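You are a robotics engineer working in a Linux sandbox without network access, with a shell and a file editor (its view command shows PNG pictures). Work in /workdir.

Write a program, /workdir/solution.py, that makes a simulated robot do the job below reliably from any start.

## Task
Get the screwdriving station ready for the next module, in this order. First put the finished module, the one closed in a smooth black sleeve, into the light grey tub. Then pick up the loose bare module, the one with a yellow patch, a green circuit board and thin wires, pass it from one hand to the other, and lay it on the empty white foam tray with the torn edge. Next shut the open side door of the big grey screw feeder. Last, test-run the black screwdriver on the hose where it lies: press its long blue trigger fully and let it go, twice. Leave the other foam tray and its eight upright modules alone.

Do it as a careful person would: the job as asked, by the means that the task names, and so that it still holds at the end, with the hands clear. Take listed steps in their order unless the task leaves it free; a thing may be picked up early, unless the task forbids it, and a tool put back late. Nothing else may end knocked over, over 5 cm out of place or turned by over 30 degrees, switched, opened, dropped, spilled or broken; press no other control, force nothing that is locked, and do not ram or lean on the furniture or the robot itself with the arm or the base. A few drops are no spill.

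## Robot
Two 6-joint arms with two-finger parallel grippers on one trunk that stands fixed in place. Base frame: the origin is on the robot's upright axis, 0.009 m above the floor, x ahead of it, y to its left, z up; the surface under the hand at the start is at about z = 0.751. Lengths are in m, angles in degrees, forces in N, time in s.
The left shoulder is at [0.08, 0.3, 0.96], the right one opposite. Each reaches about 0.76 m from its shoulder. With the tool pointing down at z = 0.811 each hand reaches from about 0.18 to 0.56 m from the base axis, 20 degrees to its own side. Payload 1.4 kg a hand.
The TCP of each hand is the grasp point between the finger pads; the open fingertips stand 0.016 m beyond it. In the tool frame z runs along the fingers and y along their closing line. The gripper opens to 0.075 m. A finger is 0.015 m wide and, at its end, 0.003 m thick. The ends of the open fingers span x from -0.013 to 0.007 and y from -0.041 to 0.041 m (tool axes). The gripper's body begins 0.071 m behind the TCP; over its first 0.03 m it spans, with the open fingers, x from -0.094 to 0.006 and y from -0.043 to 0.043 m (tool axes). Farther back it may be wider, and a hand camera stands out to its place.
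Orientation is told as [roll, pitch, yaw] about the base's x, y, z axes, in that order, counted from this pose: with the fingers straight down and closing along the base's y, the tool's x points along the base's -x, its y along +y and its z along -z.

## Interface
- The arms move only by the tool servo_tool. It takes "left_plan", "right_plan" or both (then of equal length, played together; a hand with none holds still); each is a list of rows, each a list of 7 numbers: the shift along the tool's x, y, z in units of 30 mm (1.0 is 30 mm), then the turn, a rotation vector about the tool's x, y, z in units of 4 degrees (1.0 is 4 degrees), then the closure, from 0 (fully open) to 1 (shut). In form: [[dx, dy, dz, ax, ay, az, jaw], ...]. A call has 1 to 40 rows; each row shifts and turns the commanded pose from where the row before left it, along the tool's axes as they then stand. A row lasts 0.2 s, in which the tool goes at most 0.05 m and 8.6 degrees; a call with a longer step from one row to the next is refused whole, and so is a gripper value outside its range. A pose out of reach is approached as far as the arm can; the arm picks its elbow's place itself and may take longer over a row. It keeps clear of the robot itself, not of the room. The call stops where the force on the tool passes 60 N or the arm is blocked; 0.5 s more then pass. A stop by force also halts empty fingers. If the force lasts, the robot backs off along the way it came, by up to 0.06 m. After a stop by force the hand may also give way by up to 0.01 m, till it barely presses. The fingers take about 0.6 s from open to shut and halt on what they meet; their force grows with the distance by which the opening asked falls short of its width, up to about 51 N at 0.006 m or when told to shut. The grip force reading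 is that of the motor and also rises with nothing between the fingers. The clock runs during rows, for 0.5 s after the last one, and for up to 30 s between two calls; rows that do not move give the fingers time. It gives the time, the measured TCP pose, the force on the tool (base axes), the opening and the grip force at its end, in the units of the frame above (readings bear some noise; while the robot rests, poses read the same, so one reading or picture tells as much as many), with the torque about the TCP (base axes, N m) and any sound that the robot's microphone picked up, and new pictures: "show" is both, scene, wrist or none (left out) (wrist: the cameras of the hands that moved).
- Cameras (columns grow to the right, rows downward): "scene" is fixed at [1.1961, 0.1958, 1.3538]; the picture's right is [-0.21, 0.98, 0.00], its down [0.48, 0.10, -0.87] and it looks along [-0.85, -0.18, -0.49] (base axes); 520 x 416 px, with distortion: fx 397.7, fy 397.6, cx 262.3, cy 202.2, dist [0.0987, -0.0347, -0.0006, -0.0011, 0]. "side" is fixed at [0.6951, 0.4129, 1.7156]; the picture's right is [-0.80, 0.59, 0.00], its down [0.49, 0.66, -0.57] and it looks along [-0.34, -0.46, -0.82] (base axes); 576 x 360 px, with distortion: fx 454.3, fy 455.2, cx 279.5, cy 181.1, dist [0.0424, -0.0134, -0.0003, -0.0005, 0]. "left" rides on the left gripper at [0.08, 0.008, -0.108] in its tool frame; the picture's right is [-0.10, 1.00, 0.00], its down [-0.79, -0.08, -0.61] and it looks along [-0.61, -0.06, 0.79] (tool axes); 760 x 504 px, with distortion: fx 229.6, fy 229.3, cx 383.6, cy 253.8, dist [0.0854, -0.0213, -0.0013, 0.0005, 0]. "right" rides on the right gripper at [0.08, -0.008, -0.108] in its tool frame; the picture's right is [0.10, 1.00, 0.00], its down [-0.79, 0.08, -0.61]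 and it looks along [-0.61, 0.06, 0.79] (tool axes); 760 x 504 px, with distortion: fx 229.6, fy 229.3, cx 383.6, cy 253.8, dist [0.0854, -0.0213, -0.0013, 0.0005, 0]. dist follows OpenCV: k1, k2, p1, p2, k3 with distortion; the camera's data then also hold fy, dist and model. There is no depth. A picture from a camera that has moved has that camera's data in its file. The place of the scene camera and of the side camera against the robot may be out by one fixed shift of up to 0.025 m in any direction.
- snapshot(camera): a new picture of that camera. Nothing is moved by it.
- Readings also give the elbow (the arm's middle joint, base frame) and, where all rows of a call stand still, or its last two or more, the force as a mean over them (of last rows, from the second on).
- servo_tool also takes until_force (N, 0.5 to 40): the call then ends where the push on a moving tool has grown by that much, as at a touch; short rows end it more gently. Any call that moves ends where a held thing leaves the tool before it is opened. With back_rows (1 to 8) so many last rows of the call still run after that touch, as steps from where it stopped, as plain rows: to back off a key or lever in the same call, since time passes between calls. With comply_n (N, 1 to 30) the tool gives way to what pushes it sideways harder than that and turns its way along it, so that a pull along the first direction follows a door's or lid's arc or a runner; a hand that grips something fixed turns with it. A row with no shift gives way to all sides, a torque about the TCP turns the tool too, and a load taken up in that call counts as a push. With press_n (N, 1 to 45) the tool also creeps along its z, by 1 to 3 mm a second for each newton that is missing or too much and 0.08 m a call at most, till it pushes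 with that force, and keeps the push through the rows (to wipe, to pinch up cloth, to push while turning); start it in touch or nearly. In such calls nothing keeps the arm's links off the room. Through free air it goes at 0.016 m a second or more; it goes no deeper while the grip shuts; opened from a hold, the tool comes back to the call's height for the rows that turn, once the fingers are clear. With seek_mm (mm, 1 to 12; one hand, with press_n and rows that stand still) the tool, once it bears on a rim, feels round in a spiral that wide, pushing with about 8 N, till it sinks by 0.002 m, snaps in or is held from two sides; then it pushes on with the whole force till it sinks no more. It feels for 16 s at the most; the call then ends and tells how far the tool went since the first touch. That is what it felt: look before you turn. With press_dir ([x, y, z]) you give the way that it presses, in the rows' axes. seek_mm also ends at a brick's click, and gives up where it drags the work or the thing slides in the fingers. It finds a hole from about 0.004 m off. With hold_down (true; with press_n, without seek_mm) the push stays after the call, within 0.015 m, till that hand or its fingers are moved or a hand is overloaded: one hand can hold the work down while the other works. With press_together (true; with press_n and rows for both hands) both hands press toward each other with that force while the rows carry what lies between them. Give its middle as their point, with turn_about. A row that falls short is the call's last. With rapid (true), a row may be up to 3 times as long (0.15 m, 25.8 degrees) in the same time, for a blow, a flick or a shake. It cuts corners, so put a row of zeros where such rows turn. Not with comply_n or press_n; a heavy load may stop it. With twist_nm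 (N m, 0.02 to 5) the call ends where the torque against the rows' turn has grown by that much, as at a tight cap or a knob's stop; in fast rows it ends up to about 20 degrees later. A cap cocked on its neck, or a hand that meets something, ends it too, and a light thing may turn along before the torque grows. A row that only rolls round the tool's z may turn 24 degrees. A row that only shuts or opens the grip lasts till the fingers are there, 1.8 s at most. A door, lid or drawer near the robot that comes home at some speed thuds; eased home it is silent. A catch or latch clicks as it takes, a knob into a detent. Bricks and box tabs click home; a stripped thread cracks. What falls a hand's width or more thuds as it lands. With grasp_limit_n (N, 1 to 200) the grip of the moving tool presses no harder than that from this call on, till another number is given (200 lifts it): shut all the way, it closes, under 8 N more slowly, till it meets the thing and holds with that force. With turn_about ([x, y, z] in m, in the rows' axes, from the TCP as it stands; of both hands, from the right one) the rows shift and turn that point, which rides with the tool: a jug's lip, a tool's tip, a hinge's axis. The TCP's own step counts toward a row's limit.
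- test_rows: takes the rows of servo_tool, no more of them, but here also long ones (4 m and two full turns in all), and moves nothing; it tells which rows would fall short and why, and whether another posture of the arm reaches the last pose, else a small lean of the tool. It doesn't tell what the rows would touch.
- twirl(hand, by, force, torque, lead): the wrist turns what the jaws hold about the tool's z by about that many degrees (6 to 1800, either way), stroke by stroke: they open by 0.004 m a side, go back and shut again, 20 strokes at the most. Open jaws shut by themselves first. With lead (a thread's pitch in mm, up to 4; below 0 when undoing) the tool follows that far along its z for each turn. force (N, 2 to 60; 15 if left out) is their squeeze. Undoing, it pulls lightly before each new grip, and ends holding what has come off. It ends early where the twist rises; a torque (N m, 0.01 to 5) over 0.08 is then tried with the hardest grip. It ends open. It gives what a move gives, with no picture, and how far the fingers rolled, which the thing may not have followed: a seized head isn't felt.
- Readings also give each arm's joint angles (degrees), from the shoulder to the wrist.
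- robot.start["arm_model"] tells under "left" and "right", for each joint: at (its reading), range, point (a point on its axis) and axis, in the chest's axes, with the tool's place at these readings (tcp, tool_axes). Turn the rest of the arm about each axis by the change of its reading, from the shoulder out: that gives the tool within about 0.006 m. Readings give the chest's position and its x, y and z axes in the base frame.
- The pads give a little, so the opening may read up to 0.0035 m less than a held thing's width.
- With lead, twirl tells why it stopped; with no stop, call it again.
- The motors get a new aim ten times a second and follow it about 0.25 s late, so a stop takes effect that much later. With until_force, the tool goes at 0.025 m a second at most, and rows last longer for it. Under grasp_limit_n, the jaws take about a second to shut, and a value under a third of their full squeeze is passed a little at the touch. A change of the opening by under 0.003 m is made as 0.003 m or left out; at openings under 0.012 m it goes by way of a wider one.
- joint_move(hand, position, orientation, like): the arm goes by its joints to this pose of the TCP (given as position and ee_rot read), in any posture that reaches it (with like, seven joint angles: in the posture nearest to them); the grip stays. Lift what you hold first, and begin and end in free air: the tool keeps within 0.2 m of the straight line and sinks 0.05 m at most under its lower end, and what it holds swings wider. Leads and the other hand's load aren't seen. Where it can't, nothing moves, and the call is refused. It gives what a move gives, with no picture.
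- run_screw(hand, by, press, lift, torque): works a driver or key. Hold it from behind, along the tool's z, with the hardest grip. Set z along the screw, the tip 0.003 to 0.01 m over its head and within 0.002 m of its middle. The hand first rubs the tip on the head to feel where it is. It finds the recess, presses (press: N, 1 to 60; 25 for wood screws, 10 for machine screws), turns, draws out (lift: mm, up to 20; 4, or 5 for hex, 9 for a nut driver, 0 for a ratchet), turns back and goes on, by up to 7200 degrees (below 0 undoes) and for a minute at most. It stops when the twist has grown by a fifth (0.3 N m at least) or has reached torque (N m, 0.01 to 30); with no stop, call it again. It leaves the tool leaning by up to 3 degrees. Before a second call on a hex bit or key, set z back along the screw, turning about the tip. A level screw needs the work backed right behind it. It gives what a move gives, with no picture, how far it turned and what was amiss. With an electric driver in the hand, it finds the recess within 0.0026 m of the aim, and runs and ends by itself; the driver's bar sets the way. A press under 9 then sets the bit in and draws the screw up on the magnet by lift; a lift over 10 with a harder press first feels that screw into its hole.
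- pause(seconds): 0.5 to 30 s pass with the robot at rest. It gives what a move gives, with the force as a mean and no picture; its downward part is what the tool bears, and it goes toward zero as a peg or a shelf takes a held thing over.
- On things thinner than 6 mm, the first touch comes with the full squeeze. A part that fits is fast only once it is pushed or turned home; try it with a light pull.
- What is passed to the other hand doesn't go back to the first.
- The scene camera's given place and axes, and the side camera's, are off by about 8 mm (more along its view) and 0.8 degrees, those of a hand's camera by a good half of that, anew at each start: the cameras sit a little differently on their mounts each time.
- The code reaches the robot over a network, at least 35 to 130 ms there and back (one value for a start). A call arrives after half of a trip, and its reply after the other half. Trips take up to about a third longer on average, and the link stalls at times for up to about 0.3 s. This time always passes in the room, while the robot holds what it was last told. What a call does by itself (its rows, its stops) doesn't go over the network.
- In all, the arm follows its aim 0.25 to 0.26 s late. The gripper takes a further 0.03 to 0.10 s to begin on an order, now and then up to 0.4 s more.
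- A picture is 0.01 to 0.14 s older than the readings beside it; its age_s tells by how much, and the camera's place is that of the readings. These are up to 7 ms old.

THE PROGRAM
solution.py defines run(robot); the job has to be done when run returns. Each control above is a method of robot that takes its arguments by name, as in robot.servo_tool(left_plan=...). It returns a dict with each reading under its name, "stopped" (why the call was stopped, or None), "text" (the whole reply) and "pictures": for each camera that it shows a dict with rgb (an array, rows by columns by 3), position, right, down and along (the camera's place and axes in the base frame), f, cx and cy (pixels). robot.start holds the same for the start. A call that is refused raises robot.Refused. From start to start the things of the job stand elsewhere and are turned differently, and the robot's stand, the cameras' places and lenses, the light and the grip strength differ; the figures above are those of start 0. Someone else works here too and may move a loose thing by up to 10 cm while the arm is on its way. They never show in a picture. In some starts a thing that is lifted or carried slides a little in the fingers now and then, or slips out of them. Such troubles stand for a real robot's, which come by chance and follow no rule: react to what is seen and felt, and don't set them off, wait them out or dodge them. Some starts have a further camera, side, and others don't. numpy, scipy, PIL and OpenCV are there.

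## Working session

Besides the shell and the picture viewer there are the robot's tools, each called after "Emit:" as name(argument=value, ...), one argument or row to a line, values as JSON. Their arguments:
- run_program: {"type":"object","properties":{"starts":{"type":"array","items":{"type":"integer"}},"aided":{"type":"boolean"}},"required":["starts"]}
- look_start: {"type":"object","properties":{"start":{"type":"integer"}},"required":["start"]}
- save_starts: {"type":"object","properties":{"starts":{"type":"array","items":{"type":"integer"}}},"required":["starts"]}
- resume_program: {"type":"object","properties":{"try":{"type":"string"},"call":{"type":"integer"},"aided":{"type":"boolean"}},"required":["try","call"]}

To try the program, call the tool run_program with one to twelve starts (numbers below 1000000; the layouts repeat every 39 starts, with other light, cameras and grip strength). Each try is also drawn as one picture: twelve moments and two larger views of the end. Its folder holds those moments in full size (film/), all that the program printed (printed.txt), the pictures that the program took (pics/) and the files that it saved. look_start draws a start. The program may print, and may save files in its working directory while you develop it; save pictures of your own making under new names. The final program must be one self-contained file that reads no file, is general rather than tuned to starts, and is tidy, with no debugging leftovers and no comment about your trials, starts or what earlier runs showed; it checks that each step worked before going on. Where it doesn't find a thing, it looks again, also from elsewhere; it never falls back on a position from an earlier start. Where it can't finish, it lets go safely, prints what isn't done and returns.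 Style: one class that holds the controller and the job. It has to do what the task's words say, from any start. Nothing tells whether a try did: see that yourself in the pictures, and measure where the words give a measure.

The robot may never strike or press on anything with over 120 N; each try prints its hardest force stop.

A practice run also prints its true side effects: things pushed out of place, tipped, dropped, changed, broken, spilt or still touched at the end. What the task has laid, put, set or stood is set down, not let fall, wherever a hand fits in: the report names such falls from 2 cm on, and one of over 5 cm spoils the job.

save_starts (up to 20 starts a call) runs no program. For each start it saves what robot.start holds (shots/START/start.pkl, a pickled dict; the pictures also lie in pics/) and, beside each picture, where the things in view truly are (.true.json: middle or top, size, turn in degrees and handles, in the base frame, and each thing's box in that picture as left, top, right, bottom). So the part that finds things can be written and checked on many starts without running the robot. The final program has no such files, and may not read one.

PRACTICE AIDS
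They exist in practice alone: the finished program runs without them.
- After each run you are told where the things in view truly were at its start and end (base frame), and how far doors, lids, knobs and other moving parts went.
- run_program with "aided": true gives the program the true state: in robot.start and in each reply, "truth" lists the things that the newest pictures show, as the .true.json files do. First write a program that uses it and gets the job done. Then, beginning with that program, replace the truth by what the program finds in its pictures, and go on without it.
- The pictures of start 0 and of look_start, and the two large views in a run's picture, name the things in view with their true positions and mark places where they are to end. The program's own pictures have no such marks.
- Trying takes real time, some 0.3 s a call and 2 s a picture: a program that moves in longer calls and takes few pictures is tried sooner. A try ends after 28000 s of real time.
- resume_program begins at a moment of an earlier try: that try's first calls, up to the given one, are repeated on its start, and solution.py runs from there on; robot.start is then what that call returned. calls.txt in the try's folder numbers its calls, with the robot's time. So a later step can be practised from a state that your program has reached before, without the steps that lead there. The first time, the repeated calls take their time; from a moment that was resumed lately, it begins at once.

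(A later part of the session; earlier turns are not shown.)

```bash
cd /workdir/dev && sed -n 40,125p p2_arm.py; cat p4_see.py
```

```text
        low[2] = crook
        margin = np.radians([2, 2, 12, 2, 12, 2])
        picture = self.robot.start["pictures"][hand]
        axes = np.array([picture[key] for key in ("right", "down", "along")]).T
        camera = frame(picture["position"], Rotation.from_matrix(axes).as_matrix())
        return SimpleNamespace(
            base=self.robot.start["chest position"] + np.r_[base[:2], shoulder[2]],
            links=(norm((shoulder - base)[:2]), norm(elbow - shoulder), norm(forearm),
                   norm(centre - wrist)),
            crook=crook, grip=np.array(model["tool_axes"]) @ (model["tcp"] - centre),
            low=low + margin, high=high - margin, mount=inverse(self.read_pose(hand)) @ camera,
            errors=np.zeros(24), stand=np.eye(4), rest_error=np.eye(4), fingertips=None,
            slack=np.zeros(6), sent=self.read_pose(hand), in_step=False, opening=FULL_OPENING,
            load=None, parked=False, snags=[])

    def read_pose(self, hand):
        axes = Rotation.from_euler("xyz", self.reading[f"{hand}_ee_rot"], degrees=True)
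        return frame(self.reading[f"{hand}_position"], axes.as_matrix() @ FINGERS_DOWN)

    def read_joints(self, hand):
        angles = np.delete(self.reading[f"{hand}_joint angles"], 2)
        return np.radians(angles) + self.arms[hand].slack

    def links(self, hand, joints):
        """Poses of upper arm, forearm, wrist and tool at these joint angles."""
        arm, side = self.arms[hand], SIDE[hand]
        q = np.moveaxis(joints, -1, 0)
        root = frame(arm.base, turn(2, -side * q[0]))
        upper = root @ frame((arm.links[0], 0, 0), turn(1, q[1]))
        fore = upper @ frame(UP * arm.links[1], turn(1, q[2] - arm.crook))
        wrist = fore @ frame(UP * arm.links[2], turn(1, q[3] + arm.crook))
        swivel = turn(0, side * (np.pi / 2 - q[4])) @ turn(2, -side * q[5])
        return upper, fore, wrist, wrist @ frame(UP * arm.links[3], swivel) @ frame(arm.grip)

    def joint_error(self, hand, joints, errors=None):
        """True minus read joint angles: fixed offsets and the sag under the arm's weight."""
        errors = self.arms[hand].errors if errors is None else errors
        q = np.moveaxis(joints, -1, 0)
        pitch = q[1] + q[2] + q[3]
        wrist = np.sin(pitch) * np.sin(q[4])
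        elbow = 0.7 * np.sin(q[1] + q[2] - self.arms[hand].crook) + 0.3 * wrist
        shoulder = 0.55 * np.sin(q[1]) + 0.45 * elbow
        loads = [0 * pitch, shoulder, elbow, wrist, -np.cos(pitch) * np.cos(q[4]), 0 * pitch]
        return errors[:6] + errors[6:12] * np.stack(loads, -1)

    def joints(self, hand):
        """The true joint angles now."""
        joints = self.read_joints(hand)
        return joints + self.joint_error(hand, joints)

    def tool(self, hand, joints=None):
        """The true pose of the tool, now or at the given true joint angles."""
        joints = self.joints(hand) if joints is None else joints
        return self.arms[hand].stand @ self.links(hand, joints)[3] @ self.arms[hand].rest_error

    def leverage(self, hand, joints):
        """How the fingertips move with a turn of each joint."""
        tools = self.tool(hand, joints[..., None, :] + 1e-4 * np.eye(7, 6))
        tips = moved(tools, [APEX])[..., 0, :]
        return (tips[..., :6, :] - tips[..., 6:, :]) / 1e-4

    def solve(self, hand, poses):
        """True joint angles for true tool poses, and which of the poses are in reach."""
        arm, side = self.arms[hand], SIDE[hand]
        offset, upper, fore, last = arm.links
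        wrist = inverse(arm.stand) @ poses @ inverse(arm.rest_error) @ frame(-arm.grip)
        place = wrist[..., :3, 3] - arm.base
        axes = turn(2, -bearing(place)) @ wrist[..., :3, :3]
        pitch = np.arctan2(axes[..., 0, 2], axes[..., 2, 2]) % (2 * np.pi)
        swivel = -np.arcsin(np.clip(axes[..., 1, 2], -1, 1))
        roll = np.arctan2(axes[..., 1, 0], axes[..., 1, 1])
        out = norm(place[..., :2]) - offset - last * np.sin(pitch)
        up = place[..., 2] - last * np.cos(pitch)
        cosine = (out ** 2 + up ** 2 - upper ** 2 - fore ** 2) / (2 * upper * fore)
        bend = np.arccos(np.clip(cosine, -1, 1))
        lift = np.arctan2(out, up) - np.arctan2(fore * np.sin(bend), upper + fore * np.cos(bend))
        joints = np.stack([-side * bearing(place), lift, bend + arm.crook,
                           pitch - lift - bend - arm.crook, np.pi / 2 - side * swivel,
                           -side * roll], -1)
        read = joints - self.joint_error(hand, joints)
        inside = (np.minimum(joints, read) > arm.low) & (np.maximum(joints, read) < arm.high)
        return joints, inside.all(-1)

    # ---------------------------------------------------------------- clearance

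    def balls(self, hand, joints, opening, load=None):

    # ---------------------------------------------------------------- finding things

    def colour_cast(self, hand):
        """What grey looks like to a hand's camera."""
        pixels = np.vstack([view.rgb[::8, ::8][view.free[::8, ::8] > view.mat[::8, ::8]]
                            for view in self.views if view.hand == hand]).astype(np.float32)
        pixels = pixels[(pixels.min(1) > 30) & (pixels.max(1) < 245)]
        return np.median(pixels / pixels.mean(1, keepdims=True), 0)

    def evidence(self, view):
        """For each colour, a picture of how much the view speaks for it, from -100 to 100."""
        if view.evidence is None:
            rgb = cv2.GaussianBlur(view.rgb.astype(np.float32), (0, 0), 0.7)
            burnt_out = (rgb.min(2, keepdims=True) / 255) ** 8
            red, green, blue = cv2.split(rgb / self.colour_cast(view.hand) ** (1 - burnt_out) + 6)
            shade, greenness, blueness = np.log([red + green + blue, green / red, blue / red])
            mat = ((greenness > 0.1) & (green > 0.95 * blue) & (view.free > 0)).astype(np.float32)
            bright = np.clip((shade - surroundings(shade, mat)) / 0.5, -1, 1)
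            coolness, warmth = np.log(blue / green), np.log(np.minimum(red, green) / blue)
            solid = 2 - 4.4 * greenness / np.maximum(surroundings(greenness, mat), 0.1)
            solid = np.clip(np.maximum(solid, 20 * coolness), -1, 1)
            gloom = np.minimum(cv2.morphologyEx(shade, cv2.MORPH_BLACKHAT, np.ones((61, 61))), 1.1)
            black = np.minimum(5 * gloom - 4.5, cv2.erode(solid, np.ones((3, 3))))
            inner = cv2.erode(np.float32(solid > 0), np.ones((3, 3)))
            pattern = masked_blur(abs(shade - masked_blur(shade, inner, 5)), inner, 5) * inner
            colours = {
                "solid": solid, "mat": -solid, "light": 0.6 * solid + 0.4 * bright,
                "dark": 0.7 * solid - 0.3 * bright, "slotted": (pattern - 0.055) / 0.03,
                "black": cv2.dilate(black, np.ones((7, 7))),
                "cream": np.min([(warmth - 0.07) / 0.07, solid, 2 * bright + 0.5], 0),
                "yellow": np.minimum((warmth - 0.5) / 0.3, solid),
                "blue": np.minimum(blueness / 0.15 - 2, 15 * coolness),
                "navy": np.minimum(blueness / 0.1 - 1.8, 15 * coolness)}
            colours.update({f"not {colour}": -colours[colour] for colour in ("yellow", "navy")})
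            view.evidence = {colour: (100 * np.clip(value, -1, 1) * view.free).astype(np.int8)
                             for colour, value in colours.items()}
        return view.evidence

    def overhead(self, views, colour, height):
        """The views' joint evidence of a colour at a height over the bench, on the grid."""
        total, weights = 0, 0.02
        for view in views:
            both = np.dstack([self.evidence(view)[colour] / 100, view.free]).astype(np.float32)
            value, seen = cv2.split(self.from_above(view, both, height))
            rise = abs(view.pose[2, 3] - self.bench - height) + 0.05
            steep = rise / np.hypot(rise, norm(GRID - view.pose[:2, 3]))
            total, weights = total + steep * value, weights + steep * seen
        return total / weights

    @staticmethod
    def best_views(views, points, count=6):
        """Those of the views that show the points best."""
        worth = np.array([sample(view.free, project(view, points)[None]).mean() ** 2
                          / norm(points.mean(0) - view.pose[:3, 3]) for view in views])
        return [views[k] for k in np.argsort(-worth)[:count] if worth[k] > 0.1]

    def agreement(self, parts, views, poses):
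        """For each pose and part: the evidence summed over what the views show of it, and that
        area. A nearer view counts for more."""
        found, shown = np.zeros((2, len(poses), len(parts)))
        for number, part in enumerate(parts):
            points = moved(poses, part.points)
            areas = part.areas @ np.swapaxes(poses[:, :3, :3], 1, 2)
            for view in views:
                sight = view.pose[:3, 3] - points
                weight = np.maximum((areas * sight).sum(2), 0) / norm(sight) ** 3
                weight *= norm(view.pose[:3, 3] - points.mean((0, 1)))
                pixels = project(view, points)
                weight *= sample(view.free, pixels)
                values = sample(self.evidence(view)[part.colour].astype(np.int16), pixels)
                found[:, number] += (weight * values).sum(1) / 100
                shown[:, number] += weight.sum(1)
        return found, shown + 1e-9

    def likeness(self, part, views, pose):
        """How well the views show a part's colour where a pose puts it, from -1 to 1."""
        return np.divide(*self.agreement([part], views, pose[None])).item()

    def fit(self, parts, views, seeds, spread, rounds=12):
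        """The pose near one of the seeds at which the parts agree best with the views, and how
        well. The spread gives the likely shifts along and turns about the base's axes."""
        origins, steps = np.arange(len(seeds)), np.zeros((len(seeds), 6))
        for size in np.geomspace(1, 0.03, rounds):
            picks = np.arange(max(100, 2 * len(origins))) % len(origins)
            nudges = self.random.normal(0, size, (len(picks), 6)) * np.sign(spread)
            nudges[:len(origins)] = 0
            origins, steps = origins[picks], steps[picks] + nudges
            change, poses = from_vector(steps * spread), seeds[origins]
            poses = frame(poses[:, :3, 3] + change[:, :3, 3], (change @ poses)[:, :3, :3])
            found, shown = self.agreement(parts, views, poses)
            score = found.sum(1) / shown.sum(1).max()
            best = np.argsort(0.003 * (steps ** 2).sum(1) - score)[:12]
            origins, steps = origins[best], steps[best]
        return poses[best[0]], score[best[0]]

    def note(self, name, pose):
        """Remembers where a thing is, and that the arms must keep clear of it."""
        self.things[name] = pose
        self.solids[name] = [block(*box, pose) for box in SHAPES[name].boxes]

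    def resting_poses(self, name, spot, face):
        """Poses, at all yaws, of a thing that lies on a face with its mark over a spot."""
        poses = frame(axes=turn(2, np.arange(0, 2 * np.pi, np.pi / 16)) @ face)
        marks = moved(poses, np.array([SHAPES[name].mark[1]]) / 1000)[:, 0]
        poses[:, :2, 3] = spot - marks[:, :2]
        poses[:, 2, 3] = self.bench - moved(poses, corners(name))[..., 2].min(1)
        return poses

    def footprints(self, names):
        """The cells of the grid that these things cover."""
        covered = np.zeros(GRID.shape[:2], np.uint8)
        for name in names:
            outline = (moved(self.things[name], corners(name))[:, :2] - GRID[0, 0]) / PITCH
            cv2.fillConvexPoly(covered, cv2.convexHull(outline.astype(np.int32)), 1)
        return covered

    def map_clutter(self):
        """Maps all else on the bench: thin things like the hose are low, the others tall."""
        taken = (self.overhead(self.views, "solid", 0.011) > 0.55).astype(np.uint8)
        thick = cv2.morphologyEx(taken, cv2.MORPH_OPEN, np.ones((13, 13)))
        lumps, known = cv2.connectedComponents(thick)[1], self.footprints(self.things)
        tall = (lumps > 0) & ~np.isin(lumps, lumps[known > 0])
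        low = cv2.erode(taken, np.ones((2, 2))) > cv2.dilate(known, np.ones((25, 25)))
        for name, cells, height in (("low clutter", low, 0.016), ("tall clutter", tall, 0.12)):
            distances = PITCH * cv2.distanceTransform(np.uint8(~cells), cv2.DIST_L2, 5)
            self.clutter[name] = distances, height

    def recent_views(self, name):
        """The pictures taken since a thing last moved."""
        return self.views[self.moved_at[name]:]

    def find(self, name, tumbled=False):
        """Searches the mat for a thing. Tells whether it is there."""
        shape, views = SHAPES[name], self.recent_views(name)
        colour, mark, radius = shape.mark
        height = mark[2] / 1000 - corners(name)[:, 2].min()
        level, size = self.overhead(views, colour, height), radius / 1000
        response = (cv2.GaussianBlur(level, (0, 0), 0.5 * size / PITCH)
                    - cv2.GaussianBlur(level, (0, 0), 1.5 * size / PITCH))
        peaks = response == cv2.dilate(response, np.ones((15, 15)), borderValue=9)
        if name == "feeder":
            peaks &= norm(GRID - self.things["screwdriver"][:2, 3]) < HOSE_REACH
        elif name != "screwdriver":
            peaks &= norm(GRID - self.things["screwdriver"][:2, 3]) < WORKPLACE_RADIUS
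            peaks &= np.any([norm(GRID - arm.base[:2]) < REACH for arm in self.arms.values()], 0)
            peaks &= self.footprints(set(self.things) - {name}) == 0
        if self.moved_at[name] and name in self.things:
            response += np.clip(1.2 - 6 * norm(GRID - self.things[name][:2, 3]), -0.3, 0.4)
        order = np.argsort(-response[peaks])[:5]
        faces = [np.eye(3)]
        if tumbled and name in HOLDERS:
            faces += [*turn(0, np.radians([90, 180, 270])), turn(1, -np.pi / 2)]
        best = enough = 0.74 if shape.ring else 0.88
        candidates = [(spot, strength) for spot, strength in
                      zip(GRID[peaks][order], response[peaks][order]) if strength > 0.45]
        self.hunches[name] = [np.r_[spot, self.bench + height] for spot, _ in candidates]
        for (spot, strength), face in product(candidates, faces):
            if 0.4 * strength + 1 < best:
                break
            seeds = self.resting_poses(name, spot, face)
            near = self.best_views(views, moved(seeds[0], shape.parts[0].points))
            spread = (size / 3, size / 3, 0, 0, 0, 0.12)
            pose, score = max((self.fit(shape.parts, near, half, spread)
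                               for half in np.split(seeds, 2)), key=lambda found: found[1])
            merit = 0.4 * strength + score
            if face[2, 2] < 0.5:
                merit -= 0.1
            elif any(self.likeness(part, near, pose) < part.least for part in shape.parts):
                merit -= 0.5
            if shape.ring:
                ring = mat_around(pose, self.bench, shape.ring[0] / 1000, shape.ring[1])
                merit += self.likeness(ring, near, pose) - 1
            self.trace("cand", name, spot, round(strength, 2), round(score, 2), round(merit, 2))
            if merit > best:
                best = merit
                self.note(name, pose)
        return best > enough

    def find_in_holder(self, name):
        """Searches for a module where it belongs, dark on the light ground."""
        holder, views = self.things[HOLDERS[name]], self.recent_views(name)
        if not views or name not in self.things:
            return False
        floor, half = FLOORS[HOLDERS[name]]
        black = cv2.GaussianBlur(self.overhead(views, "black", floor + 0.011), (0, 0), 2)
        black[(abs((GRID - holder[:2, 3]) @ holder[:2, :2]) > half).any(2)] = -1
        black[norm(GRID - self.mark(name)[:2]) > 0.06] = -1
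        self.trace("in holder", name, black.max())
        if black.max() < 0.1:
            return False
        seeds = self.resting_poses(name, GRID.reshape(-1, 2)[black.argmax()], np.eye(3))
        self.note(name, self.fit(SHAPES[name].parts, views[-4:], raised(seeds, floor),
                                 (0.005, 0.005, 0, 0, 0, 0.12))[0])
        return True

    def is_in_holder(self, name):
        """Tells whether a module lies well inside the place where it belongs."""
        floor, half = FLOORS[HOLDERS[name]]
        spot = moved(inverse(self.things[HOLDERS[name]]), [self.mark(name)])[0]
        return (abs(spot[:2]) < np.array(half) - 0.002).all() and spot[2] > floor

    def mark(self, name):
        return moved(self.things[name], np.array([SHAPES[name].mark[1]]) / 1000)[0]

    def share_in_sight(self, hand, tools, points):
        """For each pose of the tool, the share of the points that the hand's camera would see."""
        views = [view for view in self.views if view.hand == hand and view.width > 0.07]
        own = SimpleNamespace(**{**vars(views[0]), "pose": self.arms[hand].mount})
        free = cv2.erode(np.max([view.free for view in views], 0), np.ones((41, 41)), borderValue=0)
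        return sample(free, project(own, moved(inverse(tools), points))).mean(1)

    def look_at(self, spot, side=UP, hands=tuple(SIDE), outline=()):
        """Looks at a spot from close by, if it can with a free hand: about from that side, with
        all of the outline in sight, and from another place than just before."""
        heading, tilt, roll, aside, distance = combinations(
            HEADINGS[::2], np.radians(np.arange(-10, 81, 15)), np.radians(np.arange(-100, 101, 50)),
            [-0.8, 0, 0.8], [0.2, 0.25, 0.31, 0.37, 0.46])
        axes = aim(heading, tilt, roll)
        sight = 0.27 * axes[:, :, 0] + aside[:, None] * axes[:, :, 1] - axes[:, :, 2]
        sight /= norm(sight)[:, None]
        tools = frame(spot + distance[:, None] * sight, axes) @ frame((-0.08, 0, 0.108))
        costs = 4 * distance + 2 * norm(sight - side / norm(side)) ** 2 + 0.2 * abs(aside)
        for view in self.views[-3:]:
            before = view.pose[:3, 3] - spot
            costs += 1.5 * np.exp(-(norm(sight - before / norm(before)) / 0.3) ** 2)
        costs = {hand: costs + 0.2 * norm(self.solve(hand, tools)[0] - self.joints(hand))
                 + 0.3 * self.arms[hand].parked + 2 * bool(self.arms[hand].load) for hand in hands}
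        for hand in hands if len(outline) else ():
            costs[hand] -= 12 * self.share_in_sight(hand, tools, outline)
        for _ in range(5):
            cost, best, hand = min((*self.cheapest(costs[hand], [(hand, tools)], least=0.025), hand)
                                   for hand in hands)
            if cost < np.inf and self.go_alone(hand, tools[best]):
                return self.look(hand)
            costs[hand] += 3 * (norm(tools[:, :3, 3] - tools[best, :3, 3]) < 0.12)
        raise RuntimeError("there is no place to look from")

    def look_around(self, hand):
        """Looks out over the bench from a new posture close to the trunk."""
        x, y, z, heading, tilt = self.random.uniform((0.3, 0.05, 0.97, -0.6, 0.6),
                                                     (0.36, 0.3, 1.05, 0.4, 1.1))
        if self.go_alone(hand, frame((x, SIDE[hand] * y, z), aim(SIDE[hand] * heading, tilt))):
            self.look(hand)

    def is_well_seen(self, name):
        """Tells whether two pictures show a thing from close by and from above."""
        spot, count = self.mark(name), 0
        points = moved(self.things[name], SHAPES[name].parts[0].points)
        for view in self.recent_views(name):
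            sight = view.pose[:3, 3] - spot
            shown = sample(view.free, project(view, points)[None])
            count += norm(sight) < min(0.39, 1.7 * sight[2]) and shown.mean() > 0.7
        return count >= 2

    def locate(self, name, closely=True):
        """Finds a thing. Until then it looks again: at where the thing was, at what might be
        the thing, and all around."""
        for looks in range(10):
            if closely and name in self.things and looks < 4 and not self.is_well_seen(name):
                self.look_at(self.mark(name))
                continue
            if name in HOLDERS and self.moved_at[name] and self.find_in_holder(name):
                return
            if self.recent_views(name) and self.find(name, self.moved_at[name] or looks > 3):
                if not closely or looks >= 3 or self.is_well_seen(name):
                    return
            elif "door" in self.solids and self.hunches.get(name) and looks % 3 == 0:
                self.look_at(self.hunches[name][looks // 3 % len(self.hunches[name])])
            elif name in self.things and looks % 3 == 2:
                self.look_at(self.mark(name))
            else:
                self.look_around(list(SIDE)[looks % 2])
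        self.moved_at[name] = len(self.views)
        raise RuntimeError(f"the {name} is nowhere to be seen")

    def refine(self, name, views=None):
        """Fits a thing's place on its support anew, to the pictures that show it best."""
        parts, pose = SHAPES[name].parts, self.things[name]
        views = views or self.best_views(self.recent_views(name), moved(pose, parts[0].points), 4)
        self.note(name, self.fit(parts, views, pose[None], (0.004, 0.004, 0, 0, 0, 0.06))[0])

    def confirm(self, hand, name):
        """Checks from above a thing that it is still in its place. Gives the small correction
        of that place that this closer look brings."""
        parts, known, views = SHAPES[name].parts, self.things[name], [self.look(hand)]
        pose, score = self.fit(parts, views, known[None], (0.005, 0.005, 0, 0, 0, 0.08))
        shift = norm(pose[:3, 3] - known[:3, 3])
        self.trace("confirm", name, round(score, 2), round(shift * 1000, 1), round(self.likeness(parts[0], views, known), 2))
        if score < 0.15 or shift > (0.015 if name in FLOORS else 0.007):
            self.moved_at[name] = len(self.views)
            raise RuntimeError(f"the {name} is not where it was")
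        self.refine(name)
        return self.things[name] @ inverse(known)

    @staticmethod
    def knob_contrast(view, spots):
        """How much darker than its surroundings a view shows a knob-sized disc at each spot."""
        sight = spots - view.pose[:3, 3]
        across = aim(bearing(sight), np.arccos(-sight[:, 2] / norm(sight)))
        circle = turn(2, np.arange(16) * np.pi / 8)[:, :, 0]
        disc, ring = (project(view, moved(frame(spots, across), radius * circle))
                      for radius in (0.005, 0.0135))
        shade = np.log(cv2.GaussianBlur(view.rgb.mean(2, np.float32), (0, 0), 0.7) + 6)
        contrast = (np.percentile(sample(shade, ring), 35, axis=1)
                    - np.percentile(sample(shade, disc), 70, axis=1))
        return np.maximum(contrast, 0) * sample(view.free, ring).min(1)

    def see_door(self):
        """Looks at the feeder's side until two pictures agree on the place of the door's knob.
        Gives the angle at which the door stands open."""
        feeder, views = self.things["feeder"], []
        spot = moved(feeder, [(0.1, 0.03, 0.2)])[0]
        arc = moved(feeder @ HINGE @ frame(axes=turn(2, -np.linspace(0, 1.3, 30))), [KNOB])[:, 0]
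        outline = np.vstack([arc, moved(feeder, SHAPES["feeder"].parts[1].points[::5])])
        front = self.best_views(self.views, self.mark("feeder")[None], 3)
        angles, along, height = combinations(np.radians(np.arange(-4, 111)),
                                             np.arange(-5, 6) * 0.002, np.arange(-3, 4) * 0.002)
        swings = frame(np.c_[along, 0 * along, height], turn(2, -angles))
        for slant, rise in ((-0.2, 0.15), (0.2, 0.55), (0.6, 0.1), (-0.3, 0.7), (0.8, 0.6)):
            views.append(self.look_at(spot, feeder[:3, :3] @ (slant, 1, rise), outline=outline))
            if len(views) < 2:
                continue
            self.refine("feeder", views + front)
            leaves = self.things["feeder"] @ HINGE @ swings
            scores = np.sort([self.knob_contrast(view, moved(leaves, [KNOB])[:, 0])
                              for view in views], 0)
            best = np.argmax(scores.mean(0) + scores[-2] - 10 * abs(along))
            self.trace("door", np.degrees(angles[best]), along[best], height[best], scores[-2, best], scores[-2].reshape(-1, 77 * 5).max(1).round(1))
            if scores[-2, best] > 1 - 0.1 * len(views):
                self.note("feeder", self.things["feeder"] @ frame((along[best], 0, 0)))
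                self.solids["door"] = [block(*box, leaves[best]) for box in DOOR_BOXES]
                return angles[best]
        raise RuntimeError("the feeder's door is not to be seen")
```

```bash
cd /workdir/dev && cat p3_cal.py harness.py rev.py
```

```text
    # ---------------------------------------------------------------- pictures and calibration

    def take_view(self, hand):
        """A picture of the hand's camera, with masks of what isn't robot and of the bare mat."""
        picture = self.robot.snapshot(camera=hand)["pictures"][hand]
        view = SimpleNamespace(
            hand=hand, rgb=np.asarray(picture["rgb"])[..., :3], joints=self.read_joints(hand),
            width=self.width(hand), focal=np.array([picture["f"], picture.get("fy", picture["f"])]),
            centre=np.array([picture["cx"], picture["cy"]]),
            dist=np.array(picture.get("dist", np.zeros(5)), float), evidence=None)
        view.pose = self.camera_poses(hand, view.joints, self.arms[hand].errors)
        height, width = view.rgb.shape[:2]
        coarse = np.dstack(np.meshgrid(np.arange(1.5, width, 4), np.arange(1.5, height, 4)))
        directions = rays(view, coarse) @ view.pose[:3, :3].T
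        free = np.ones(len(directions), bool)
        for which in SIDE:
            centres, radii, _ = self.balls(which, self.joints(which), self.width(which))
            offsets, radii = centres - view.pose[:3, 3], radii + 0.006
            ahead = norm(offsets) > radii + 0.01
            limit = np.sqrt(norm(offsets[ahead]) ** 2 - radii[ahead] ** 2)
            free &= (directions @ offsets[ahead].T < limit).all(1)
        free = free.reshape(coarse.shape[:2]).astype(np.uint8)
        view.free = cv2.resize(cv2.morphologyEx(free, cv2.MORPH_OPEN, np.ones((3, 3))),
                               (width, height), interpolation=cv2.INTER_NEAREST)
        red, green, blue = cv2.split(cv2.GaussianBlur(view.rgb.astype(np.float32), (0, 0), 1.5))
        view.mat = view.free & (green > 1.17 * red) & (green > 0.97 * blue) & (green > 22)
        self.views.append(view)
        return view

    def stand(self, hand, errors):
        """How the arm's base truly stands against its given place."""
        base = self.arms[hand].base
        return frame(base) @ from_vector(errors[18:]) @ frame(-base)

    def camera_poses(self, hand, joints, errors):
        tool = self.links(hand, joints + self.joint_error(hand, joints, errors))[3]
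        return self.stand(hand, errors) @ tool @ self.arms[hand].mount @ from_vector(errors[12:18])

    def from_above(self, view, image, height=0.0):
        """A view's picture, or one derived from it, laid on the grid at a height over the bench."""
        level = np.full(GRID.shape[:2], self.bench + height)
        return sample(image, project(view, np.dstack([GRID, level])))

    def map_texture(self, view):
        """Lays the mat's mottling, as one view shows it, on the grid."""
        shade = cv2.GaussianBlur(view.rgb @ np.float32([0, 1, 0.3]), (0, 0), 0.8)
        inner = cv2.erode(view.mat, np.ones((7, 7))).astype(np.float32)
        shade, inner = cv2.split(self.from_above(view, np.dstack([np.log(shade + 5), inner])))
        steep = norm(GRID - view.pose[:2, 3]) < 2.6 * (view.pose[2, 3] - self.bench)
        view.covered = (inner > 0.99) & steep
        mask = view.covered.astype(np.float32)
        grain = masked_blur(shade, mask, 1) - masked_blur(shade, mask, 4)
        view.texture = mask * grain / np.sqrt(masked_blur(grain ** 2, mask, 4) + 0.008 ** 2)
        view.mapped_from = inverse(view.pose) @ frame(UP * self.bench)

    @staticmethod
    def match_textures(first, second, reach):
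        """Rays of two views that meet on the same spot of the mat, or None."""
        half = 14
        rim = half + reach
        shared = cv2.blur((first.covered & second.covered).astype(np.float32), (2 * half,) * 2)
        stride = int(np.clip(np.sqrt((shared > 0.75).sum() / 90), 7, 20))
        pairs = []
        for v, u in np.argwhere(shared[rim:-rim:stride, rim:-rim:stride] > 0.75) * stride + rim:
            patch = first.texture[v - half:v + half + 1, u - half:u + half + 1]
            window = second.texture[v - rim:v + rim + 1, u - rim:u + rim + 1]
            best, place = peak(cv2.matchTemplate(window, patch, cv2.TM_CCORR_NORMED))
            if best > 0.38 and place is not None:
                pairs.append([(u, v), (u, v) + place - reach])
        if len(pairs) < 9:
            return None
        pairs = np.array(pairs)
        _, agreed = cv2.findHomography(pairs[:, 0], pairs[:, 1], cv2.RANSAC, 1.0)
        if agreed is None or agreed.sum() < max(9, 0.3 * len(pairs)):
            return None
        spots = np.pad(GRID[0, 0] + PITCH * pairs[agreed[:, 0] > 0], ((0, 0), (0, 0), (0, 1)))
        return moved(first.mapped_from, spots[:, 0]), moved(second.mapped_from, spots[:, 1])

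    def link_view(self, index, reach, count):
        """Matches a view with those of each hand that overlap it most."""
        view = self.views[index]
        overlap = [(view.covered[::4, ::4] & other.covered[::4, ::4]).sum() for other in self.views]
        for hand in SIDE:
            others = [k for k in np.argsort(overlap)[::-1]
                      if k != index and self.views[k].hand == hand]
            for other in others[:count]:
                if (other, index) not in self.matches:
                    match = self.match_textures(view, self.views[other], reach)
                    if match:
                        self.matches[index, other] = match

    def find_fingertips(self, hand):
        """Where the open fingertips lie in the hand's pictures: the edges that all share."""
        views = [view for view in self.views if view.hand == hand]
        edges = []
        for view in views:
            shade = np.log(cv2.GaussianBlur(view.rgb.astype(np.float32), (0, 0), 0.8) + 10)
            slope = cv2.Sobel(shade, -1, 1, 0) ** 2 + cv2.Sobel(shade, -1, 0, 1) ** 2
            edges.append(np.sqrt(slope.sum(2)))
        edges = np.sqrt(np.percentile(edges, 35, axis=0)).astype(np.float32)
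        own = SimpleNamespace(**{**vars(views[0]), "pose": self.arms[hand].mount})
        outline = np.vstack([np.linspace(a, b, int(norm(b - a) / 0.0008) + 1)
                             for a, b in zip(FINGER_OUTLINE, FINGER_OUTLINE[1:])])
        shifts = np.stack(combinations(np.arange(-30, 31), np.arange(-30, 31))[::-1], -1)
        tips, pixels = [], []
        for side in (-1, 1):
            mirror, pad = np.array([1, side, 1]), np.array([0, own.width / 2, 0])
            along = sample(edges, shifts[:, None] + project(own, (outline + pad) * mirror))
            _, place = peak(along.mean(1).reshape(61, 61))
            if place is None:
                return
            tips.append((FINGERTIP + pad) * mirror)
            pixels.append(project(own, tips[-1]) + place - 30)
        self.arms[hand].fingertips = np.array(tips), rays(own, pixels)

    def arm_misfit(self, hand, views, errors):
        """How far an arm's views, readings and fingertips are from what its errors would give."""
        arm, joints = self.arms[hand], np.array([view.joints for view in views])
        model = self.camera_poses(hand, joints, errors)
        poses = np.array([view.pose for view in views])
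        twist = Rotation.from_matrix(poses[:, :3, :3] @ np.swapaxes(model[:, :3, :3], 1, 2))
        to_camera = inverse(arm.mount @ from_vector(errors[12:18]))
        drift = (model @ to_camera - self.links(hand, joints)[3])[:, :3, 3].mean(0)
        misfit = [np.c_[poses[:, :3, 3] - model[:, :3, 3], twist.as_rotvec()].ravel(), 0.4 * drift]
        if arm.fingertips:
            tips = moved(to_camera, arm.fingertips[0])
            misfit.append((tips / norm(tips)[:, None] - arm.fingertips[1]).ravel())
        return np.concatenate(misfit)

    def mat_spots(self, view, view_rays):
        """Where rays meet the mat, and how that changes with the view's pose and the height."""
        ray = view_rays @ view.pose[:3, :3].T
        ray = ray * (self.bench - view.pose[2, 3]) / ray[:, 2:]
        shift = np.zeros((len(ray), 2, 3))
        shift[:, :, :2], shift[:, :, 2] = np.eye(2), -ray[:, :2] / ray[:, 2:]
        slopes = np.concatenate([shift, np.cross(ray[:, None], shift)], 2)
        return view.pose[:2, 3] + ray[:, :2], slopes, -shift[:, :, 2:]

    def adjust(self, slack, rounds):
        """Fits the views' poses, both arms' errors and the bench's height to all matches."""
        count = 6 * len(self.views)
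        usual = np.radians([0] * 7 + [0.7, 0.2, 0.7, 0.4] + [0] * 11 + [-1, 0])
        spread = np.r_[np.radians([0.7, 1, 1, 3.5, 3, 3, 0.1, 0.5, 0.5, 0.5, 0.4, 0.1]),
                       np.repeat([0.004, 0.008, 0.012, 0.008], 3)]
        for step in range(rounds):
            terms = [([count + 48], np.ones((1, 1)), np.array([self.bench - 0.76]), 0.02)]
            for (i, j), (first, second) in self.matches.items():
                spot_i, slope_i, lift_i = self.mat_spots(self.views[i], first)
                spot_j, slope_j, lift_j = self.mat_spots(self.views[j], second)
                miss = spot_i - spot_j
                doubt = 0.0015 * np.hypot(1, norm(miss) / max(slack * 0.6 ** step, 0.001))
                slopes = np.concatenate([slope_i, -slope_j, lift_i - lift_j], 2).reshape(-1, 13)
                columns = np.r_[6 * i:6 * i + 6, 6 * j:6 * j + 6, count + 48]
                terms.append((columns, slopes, miss.ravel(), np.repeat(doubt, 2)))
            for number, (hand, arm) in enumerate(self.arms.items()):
                own = np.arange(24) + count + 24 * number
                terms.append((own, np.eye(24), arm.errors - usual, spread))
                indices = [k for k, view in enumerate(self.views) if view.hand == hand]
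                views = [self.views[k] for k in indices]
                misfit = self.arm_misfit(hand, views, arm.errors)
                slopes = [(self.arm_misfit(hand, views, arm.errors + nudge) - misfit) / 1e-5
                          for nudge in 1e-5 * np.eye(24)]
                doubt = np.full(len(misfit), 0.002)
                doubt[:6 * len(views)] = np.tile([0.0007] * 3 + [0.002] * 3, len(views))
                columns = np.r_[(6 * np.array(indices)[:, None] + np.arange(6)).ravel(), own]
                slopes = np.c_[np.eye(len(misfit), 6 * len(views)), np.transpose(slopes)]
                terms.append((columns, slopes, misfit, doubt * np.hypot(1, misfit / doubt / 4)))
            normal, pull = np.zeros((count + 49,) * 2), np.zeros(count + 49)
            for columns, slopes, misfit, doubt in terms:
                weighted = slopes.T / doubt ** 2
                normal[np.ix_(columns, columns)] += weighted @ slopes
                pull[columns] -= weighted @ misfit
            change = np.linalg.solve(normal, pull)
            for view, nudge in zip(self.views, from_vector(change[:count].reshape(-1, 6))):
                view.pose = frame(view.pose[:3, 3] + nudge[:3, 3], (nudge @ view.pose)[:3, :3])
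            for (hand, arm), nudge in zip(self.arms.items(), change[count:-1].reshape(2, 24)):
                arm.errors = arm.errors + nudge
                arm.stand = self.stand(hand, arm.errors)
            self.bench += change[-1]

    def calibrate(self):
        """Looks over the bench from postures close to the trunk and calibrates on what is seen."""
        postures = {  # place of the tool (x, y, z), then heading, tilt and roll in degrees
            "right": [(0.29, -0.30, 0.97, 20, 5, 20), (0.31, -0.17, 1.04, 35, 20, -35),
                      (0.30, -0.10, 0.92, 20, 5, 0), (0.34, -0.04, 1.00, 60, 10, 30),
                      (0.36, 0.05, 0.93, 35, 10, 40), (0.30, 0.10, 1.00, 75, 20, -35),
                      (0.31, 0.02, 0.91, 45, 0, -10)],
            "left": [(0.29, 0.30, 0.97, 0, 5, 20), (0.28, 0.40, 1.04, 20, 20, -10),
                     (0.36, 0.28, 0.91, -35, 15, 45), (0.34, 0.20, 1.06, -20, 25, 0),
                     (0.30, 0.14, 0.90, -10, 5, -55), (0.36, 0.08, 1.00, -55, 15, 35),
                     (0.30, 0.00, 1.02, -40, 15, -10)]}
        for hand in SIDE:
            self.get_in_step(hand)
            self.slide(hand, self.parking(hand, 0), 0.15)
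        for hand, stops in postures.items():
            for stop in stops:
                self.go(hand, frame(stop[:3], aim(*np.radians(stop[3:]))))
                self.take_view(hand)
            self.go(hand, self.parking(hand, 0))
            self.find_fingertips(hand)
        for reach in (26, 12, 4):
            self.matches = {}
            for view in self.views:
                self.map_texture(view)
            for index in range(len(self.views)):
                self.link_view(index, reach, 5)
            self.adjust(reach * PITCH / 2, 8)

    def look(self, hand):
        """Takes a picture, finds its pose on the mat and corrects the arm by it."""
        arm, view = self.arms[hand], self.take_view(hand)
        self.map_texture(view)
        self.link_view(len(self.views) - 1, 6, 3)
        self.adjust(0.004, 4)
        model = self.camera_poses(hand, view.joints, arm.errors)
        camera = arm.mount @ from_vector(arm.errors[12:18])
        arm.rest_error = camera @ inverse(model) @ view.pose @ inverse(camera)
        return view


# ======== dev harness
import pickle, time, traceback
def say(*a):
    with np.printoptions(precision=4, suppress=True, linewidth=200):
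        print(*a, file=open('say.txt', 'a'))
_print = print
def print(*a, **k):
    if k or not str(a[0]).startswith('Setback'): _print(*a, **k)
class Rec:
    def __init__(s, robot):
        s.r = robot; s.start = robot.start; s.Refused = robot.Refused; s.log = []; s.add('start', {}, robot.start)
    def add(s, name, kw, r):
        r = dict(r)
        if r.get('pictures'):
            r['pictures'] = {k: {a: (cv2.imencode('.png', b[:, :, ::-1])[1] if a == 'rgb' else b) for a, b in p.items()} for k, p in r['pictures'].items()}
        st = [f.name for f in traceback.extract_stack()[:-2] if f.name not in ('<module>',)]
        s.log.append((name, r, kw, st[-7:]))
    def __getattr__(s, name):
        def call(**kw):
            try: r = getattr(s.r, name)(**kw)
            except s.Refused as e:
                say('REFUSED', name, e); s.add(name, kw, {'refused': str(e)}); raise
            s.add(name, kw, r); return r
        return call
def run(robot):
    rec = Rec(robot); st = Station(rec); t = time.process_time()
    try: main(st, rec)
    finally:
        say('cpu', time.process_time() - t)
        pickle.dump(rec.log, open('log.pkl', 'wb'))
        pickle.dump(dict(arms=st.arms, bench=st.bench, things=st.things, solids=st.solids, moved_at=st.moved_at, matches=st.matches, views=[{k: (np.packbits(x) if k in ('free', 'mat') else x) for k, x in vars(v).items() if not (isinstance(x, (np.ndarray, dict)) and k not in ('free', 'mat') and (isinstance(x, dict) or x.size > 1000))} for v in st.views]), open('state.pkl', 'wb'))
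from rl import *
import re
for d in sys.argv[1:]:
  for D in sorted(glob.glob(f'/workdir/runs/{d}')):
    L=pickle.load(open(D+'/log.pkl','rb'));print('==',os.path.basename(D));last='';ev=[];vals={}
    for l in open(D+'/say.txt'):
        if l[0]=='[': last=l.split(']')[0][1:]
        if '!!' in l or 'REFUSED' in l or 'nudge' in l: ev.append(f'{last}:{l.strip()[:110]}')
        m=re.match(r'\s+(confirm \w+|in holder \w+|holding|in hand|door|grip) (?:module |left |right )?([-\d.]+)(?: ([-\d.]+))?',l)
        if m: vals.setdefault(m[1].replace('confirm ','c.').replace('in holder ','h.')[:7],[]).append(('%.0f'%(float(m[2])*1000) if m[1]=='grip' else '%.2g'%float(m[2]))+('/%.0f'%float(m[3]) if m[1][0]=='c' else '/%.2f'%float(l.split()[4]) if m[1]=='door' else ''))
    print('  ','; '.join(k+' '+','.join(v[:8]) for k,v in vals.items()))
    for e in ev[:12]: print('  ',e)
    T={};o=[]
    for i,(n,r,kw,st) in enumerate(L):
        st=[s for s in st if s not in('g','call','send','follow','persist','work','main','run','go','go_alone')];tag=f'{i}:'+'>'.join(st[-3:])
        if n in('servo_tool','joint_move') and 'refused' not in r:
            h=kw.get('hand') or ('left' if 'left_plan' in kw else 'right')
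            heard=[l[7:] for l in r['text'].splitlines() if l.startswith('heard')]
            if r['stopped'] or 'out of reach' in r['text']: o.append(f"{tag} {h[0]} STOP {str(r['stopped'])[:50]}")
            elif norm(r[h+'_force'])>16 and 'press' not in st: o.append(f"{tag} {h[0]} F{norm(r[h+'_force']):.0f}")
            if heard and not('press' in st and 'test_screwdriver' in st): o.append(f'{tag} {heard}')
        for k,t in tr(r).items():
            if k in T and 'module' not in k and 'door' not in k and not any(w in k for w in ('trigger','crumb','screw tube','direction sw','hose')) and norm(np.subtract(t['centre'],T[k]))>.0025: o.append(f"{tag} {k} moved {norm(np.subtract(t['centre'],T[k]))*1000:.0f}");T[k]=t['centre']
            T.setdefault(k,t['centre'])
    print('  ',' | '.join(o[:14]))
```

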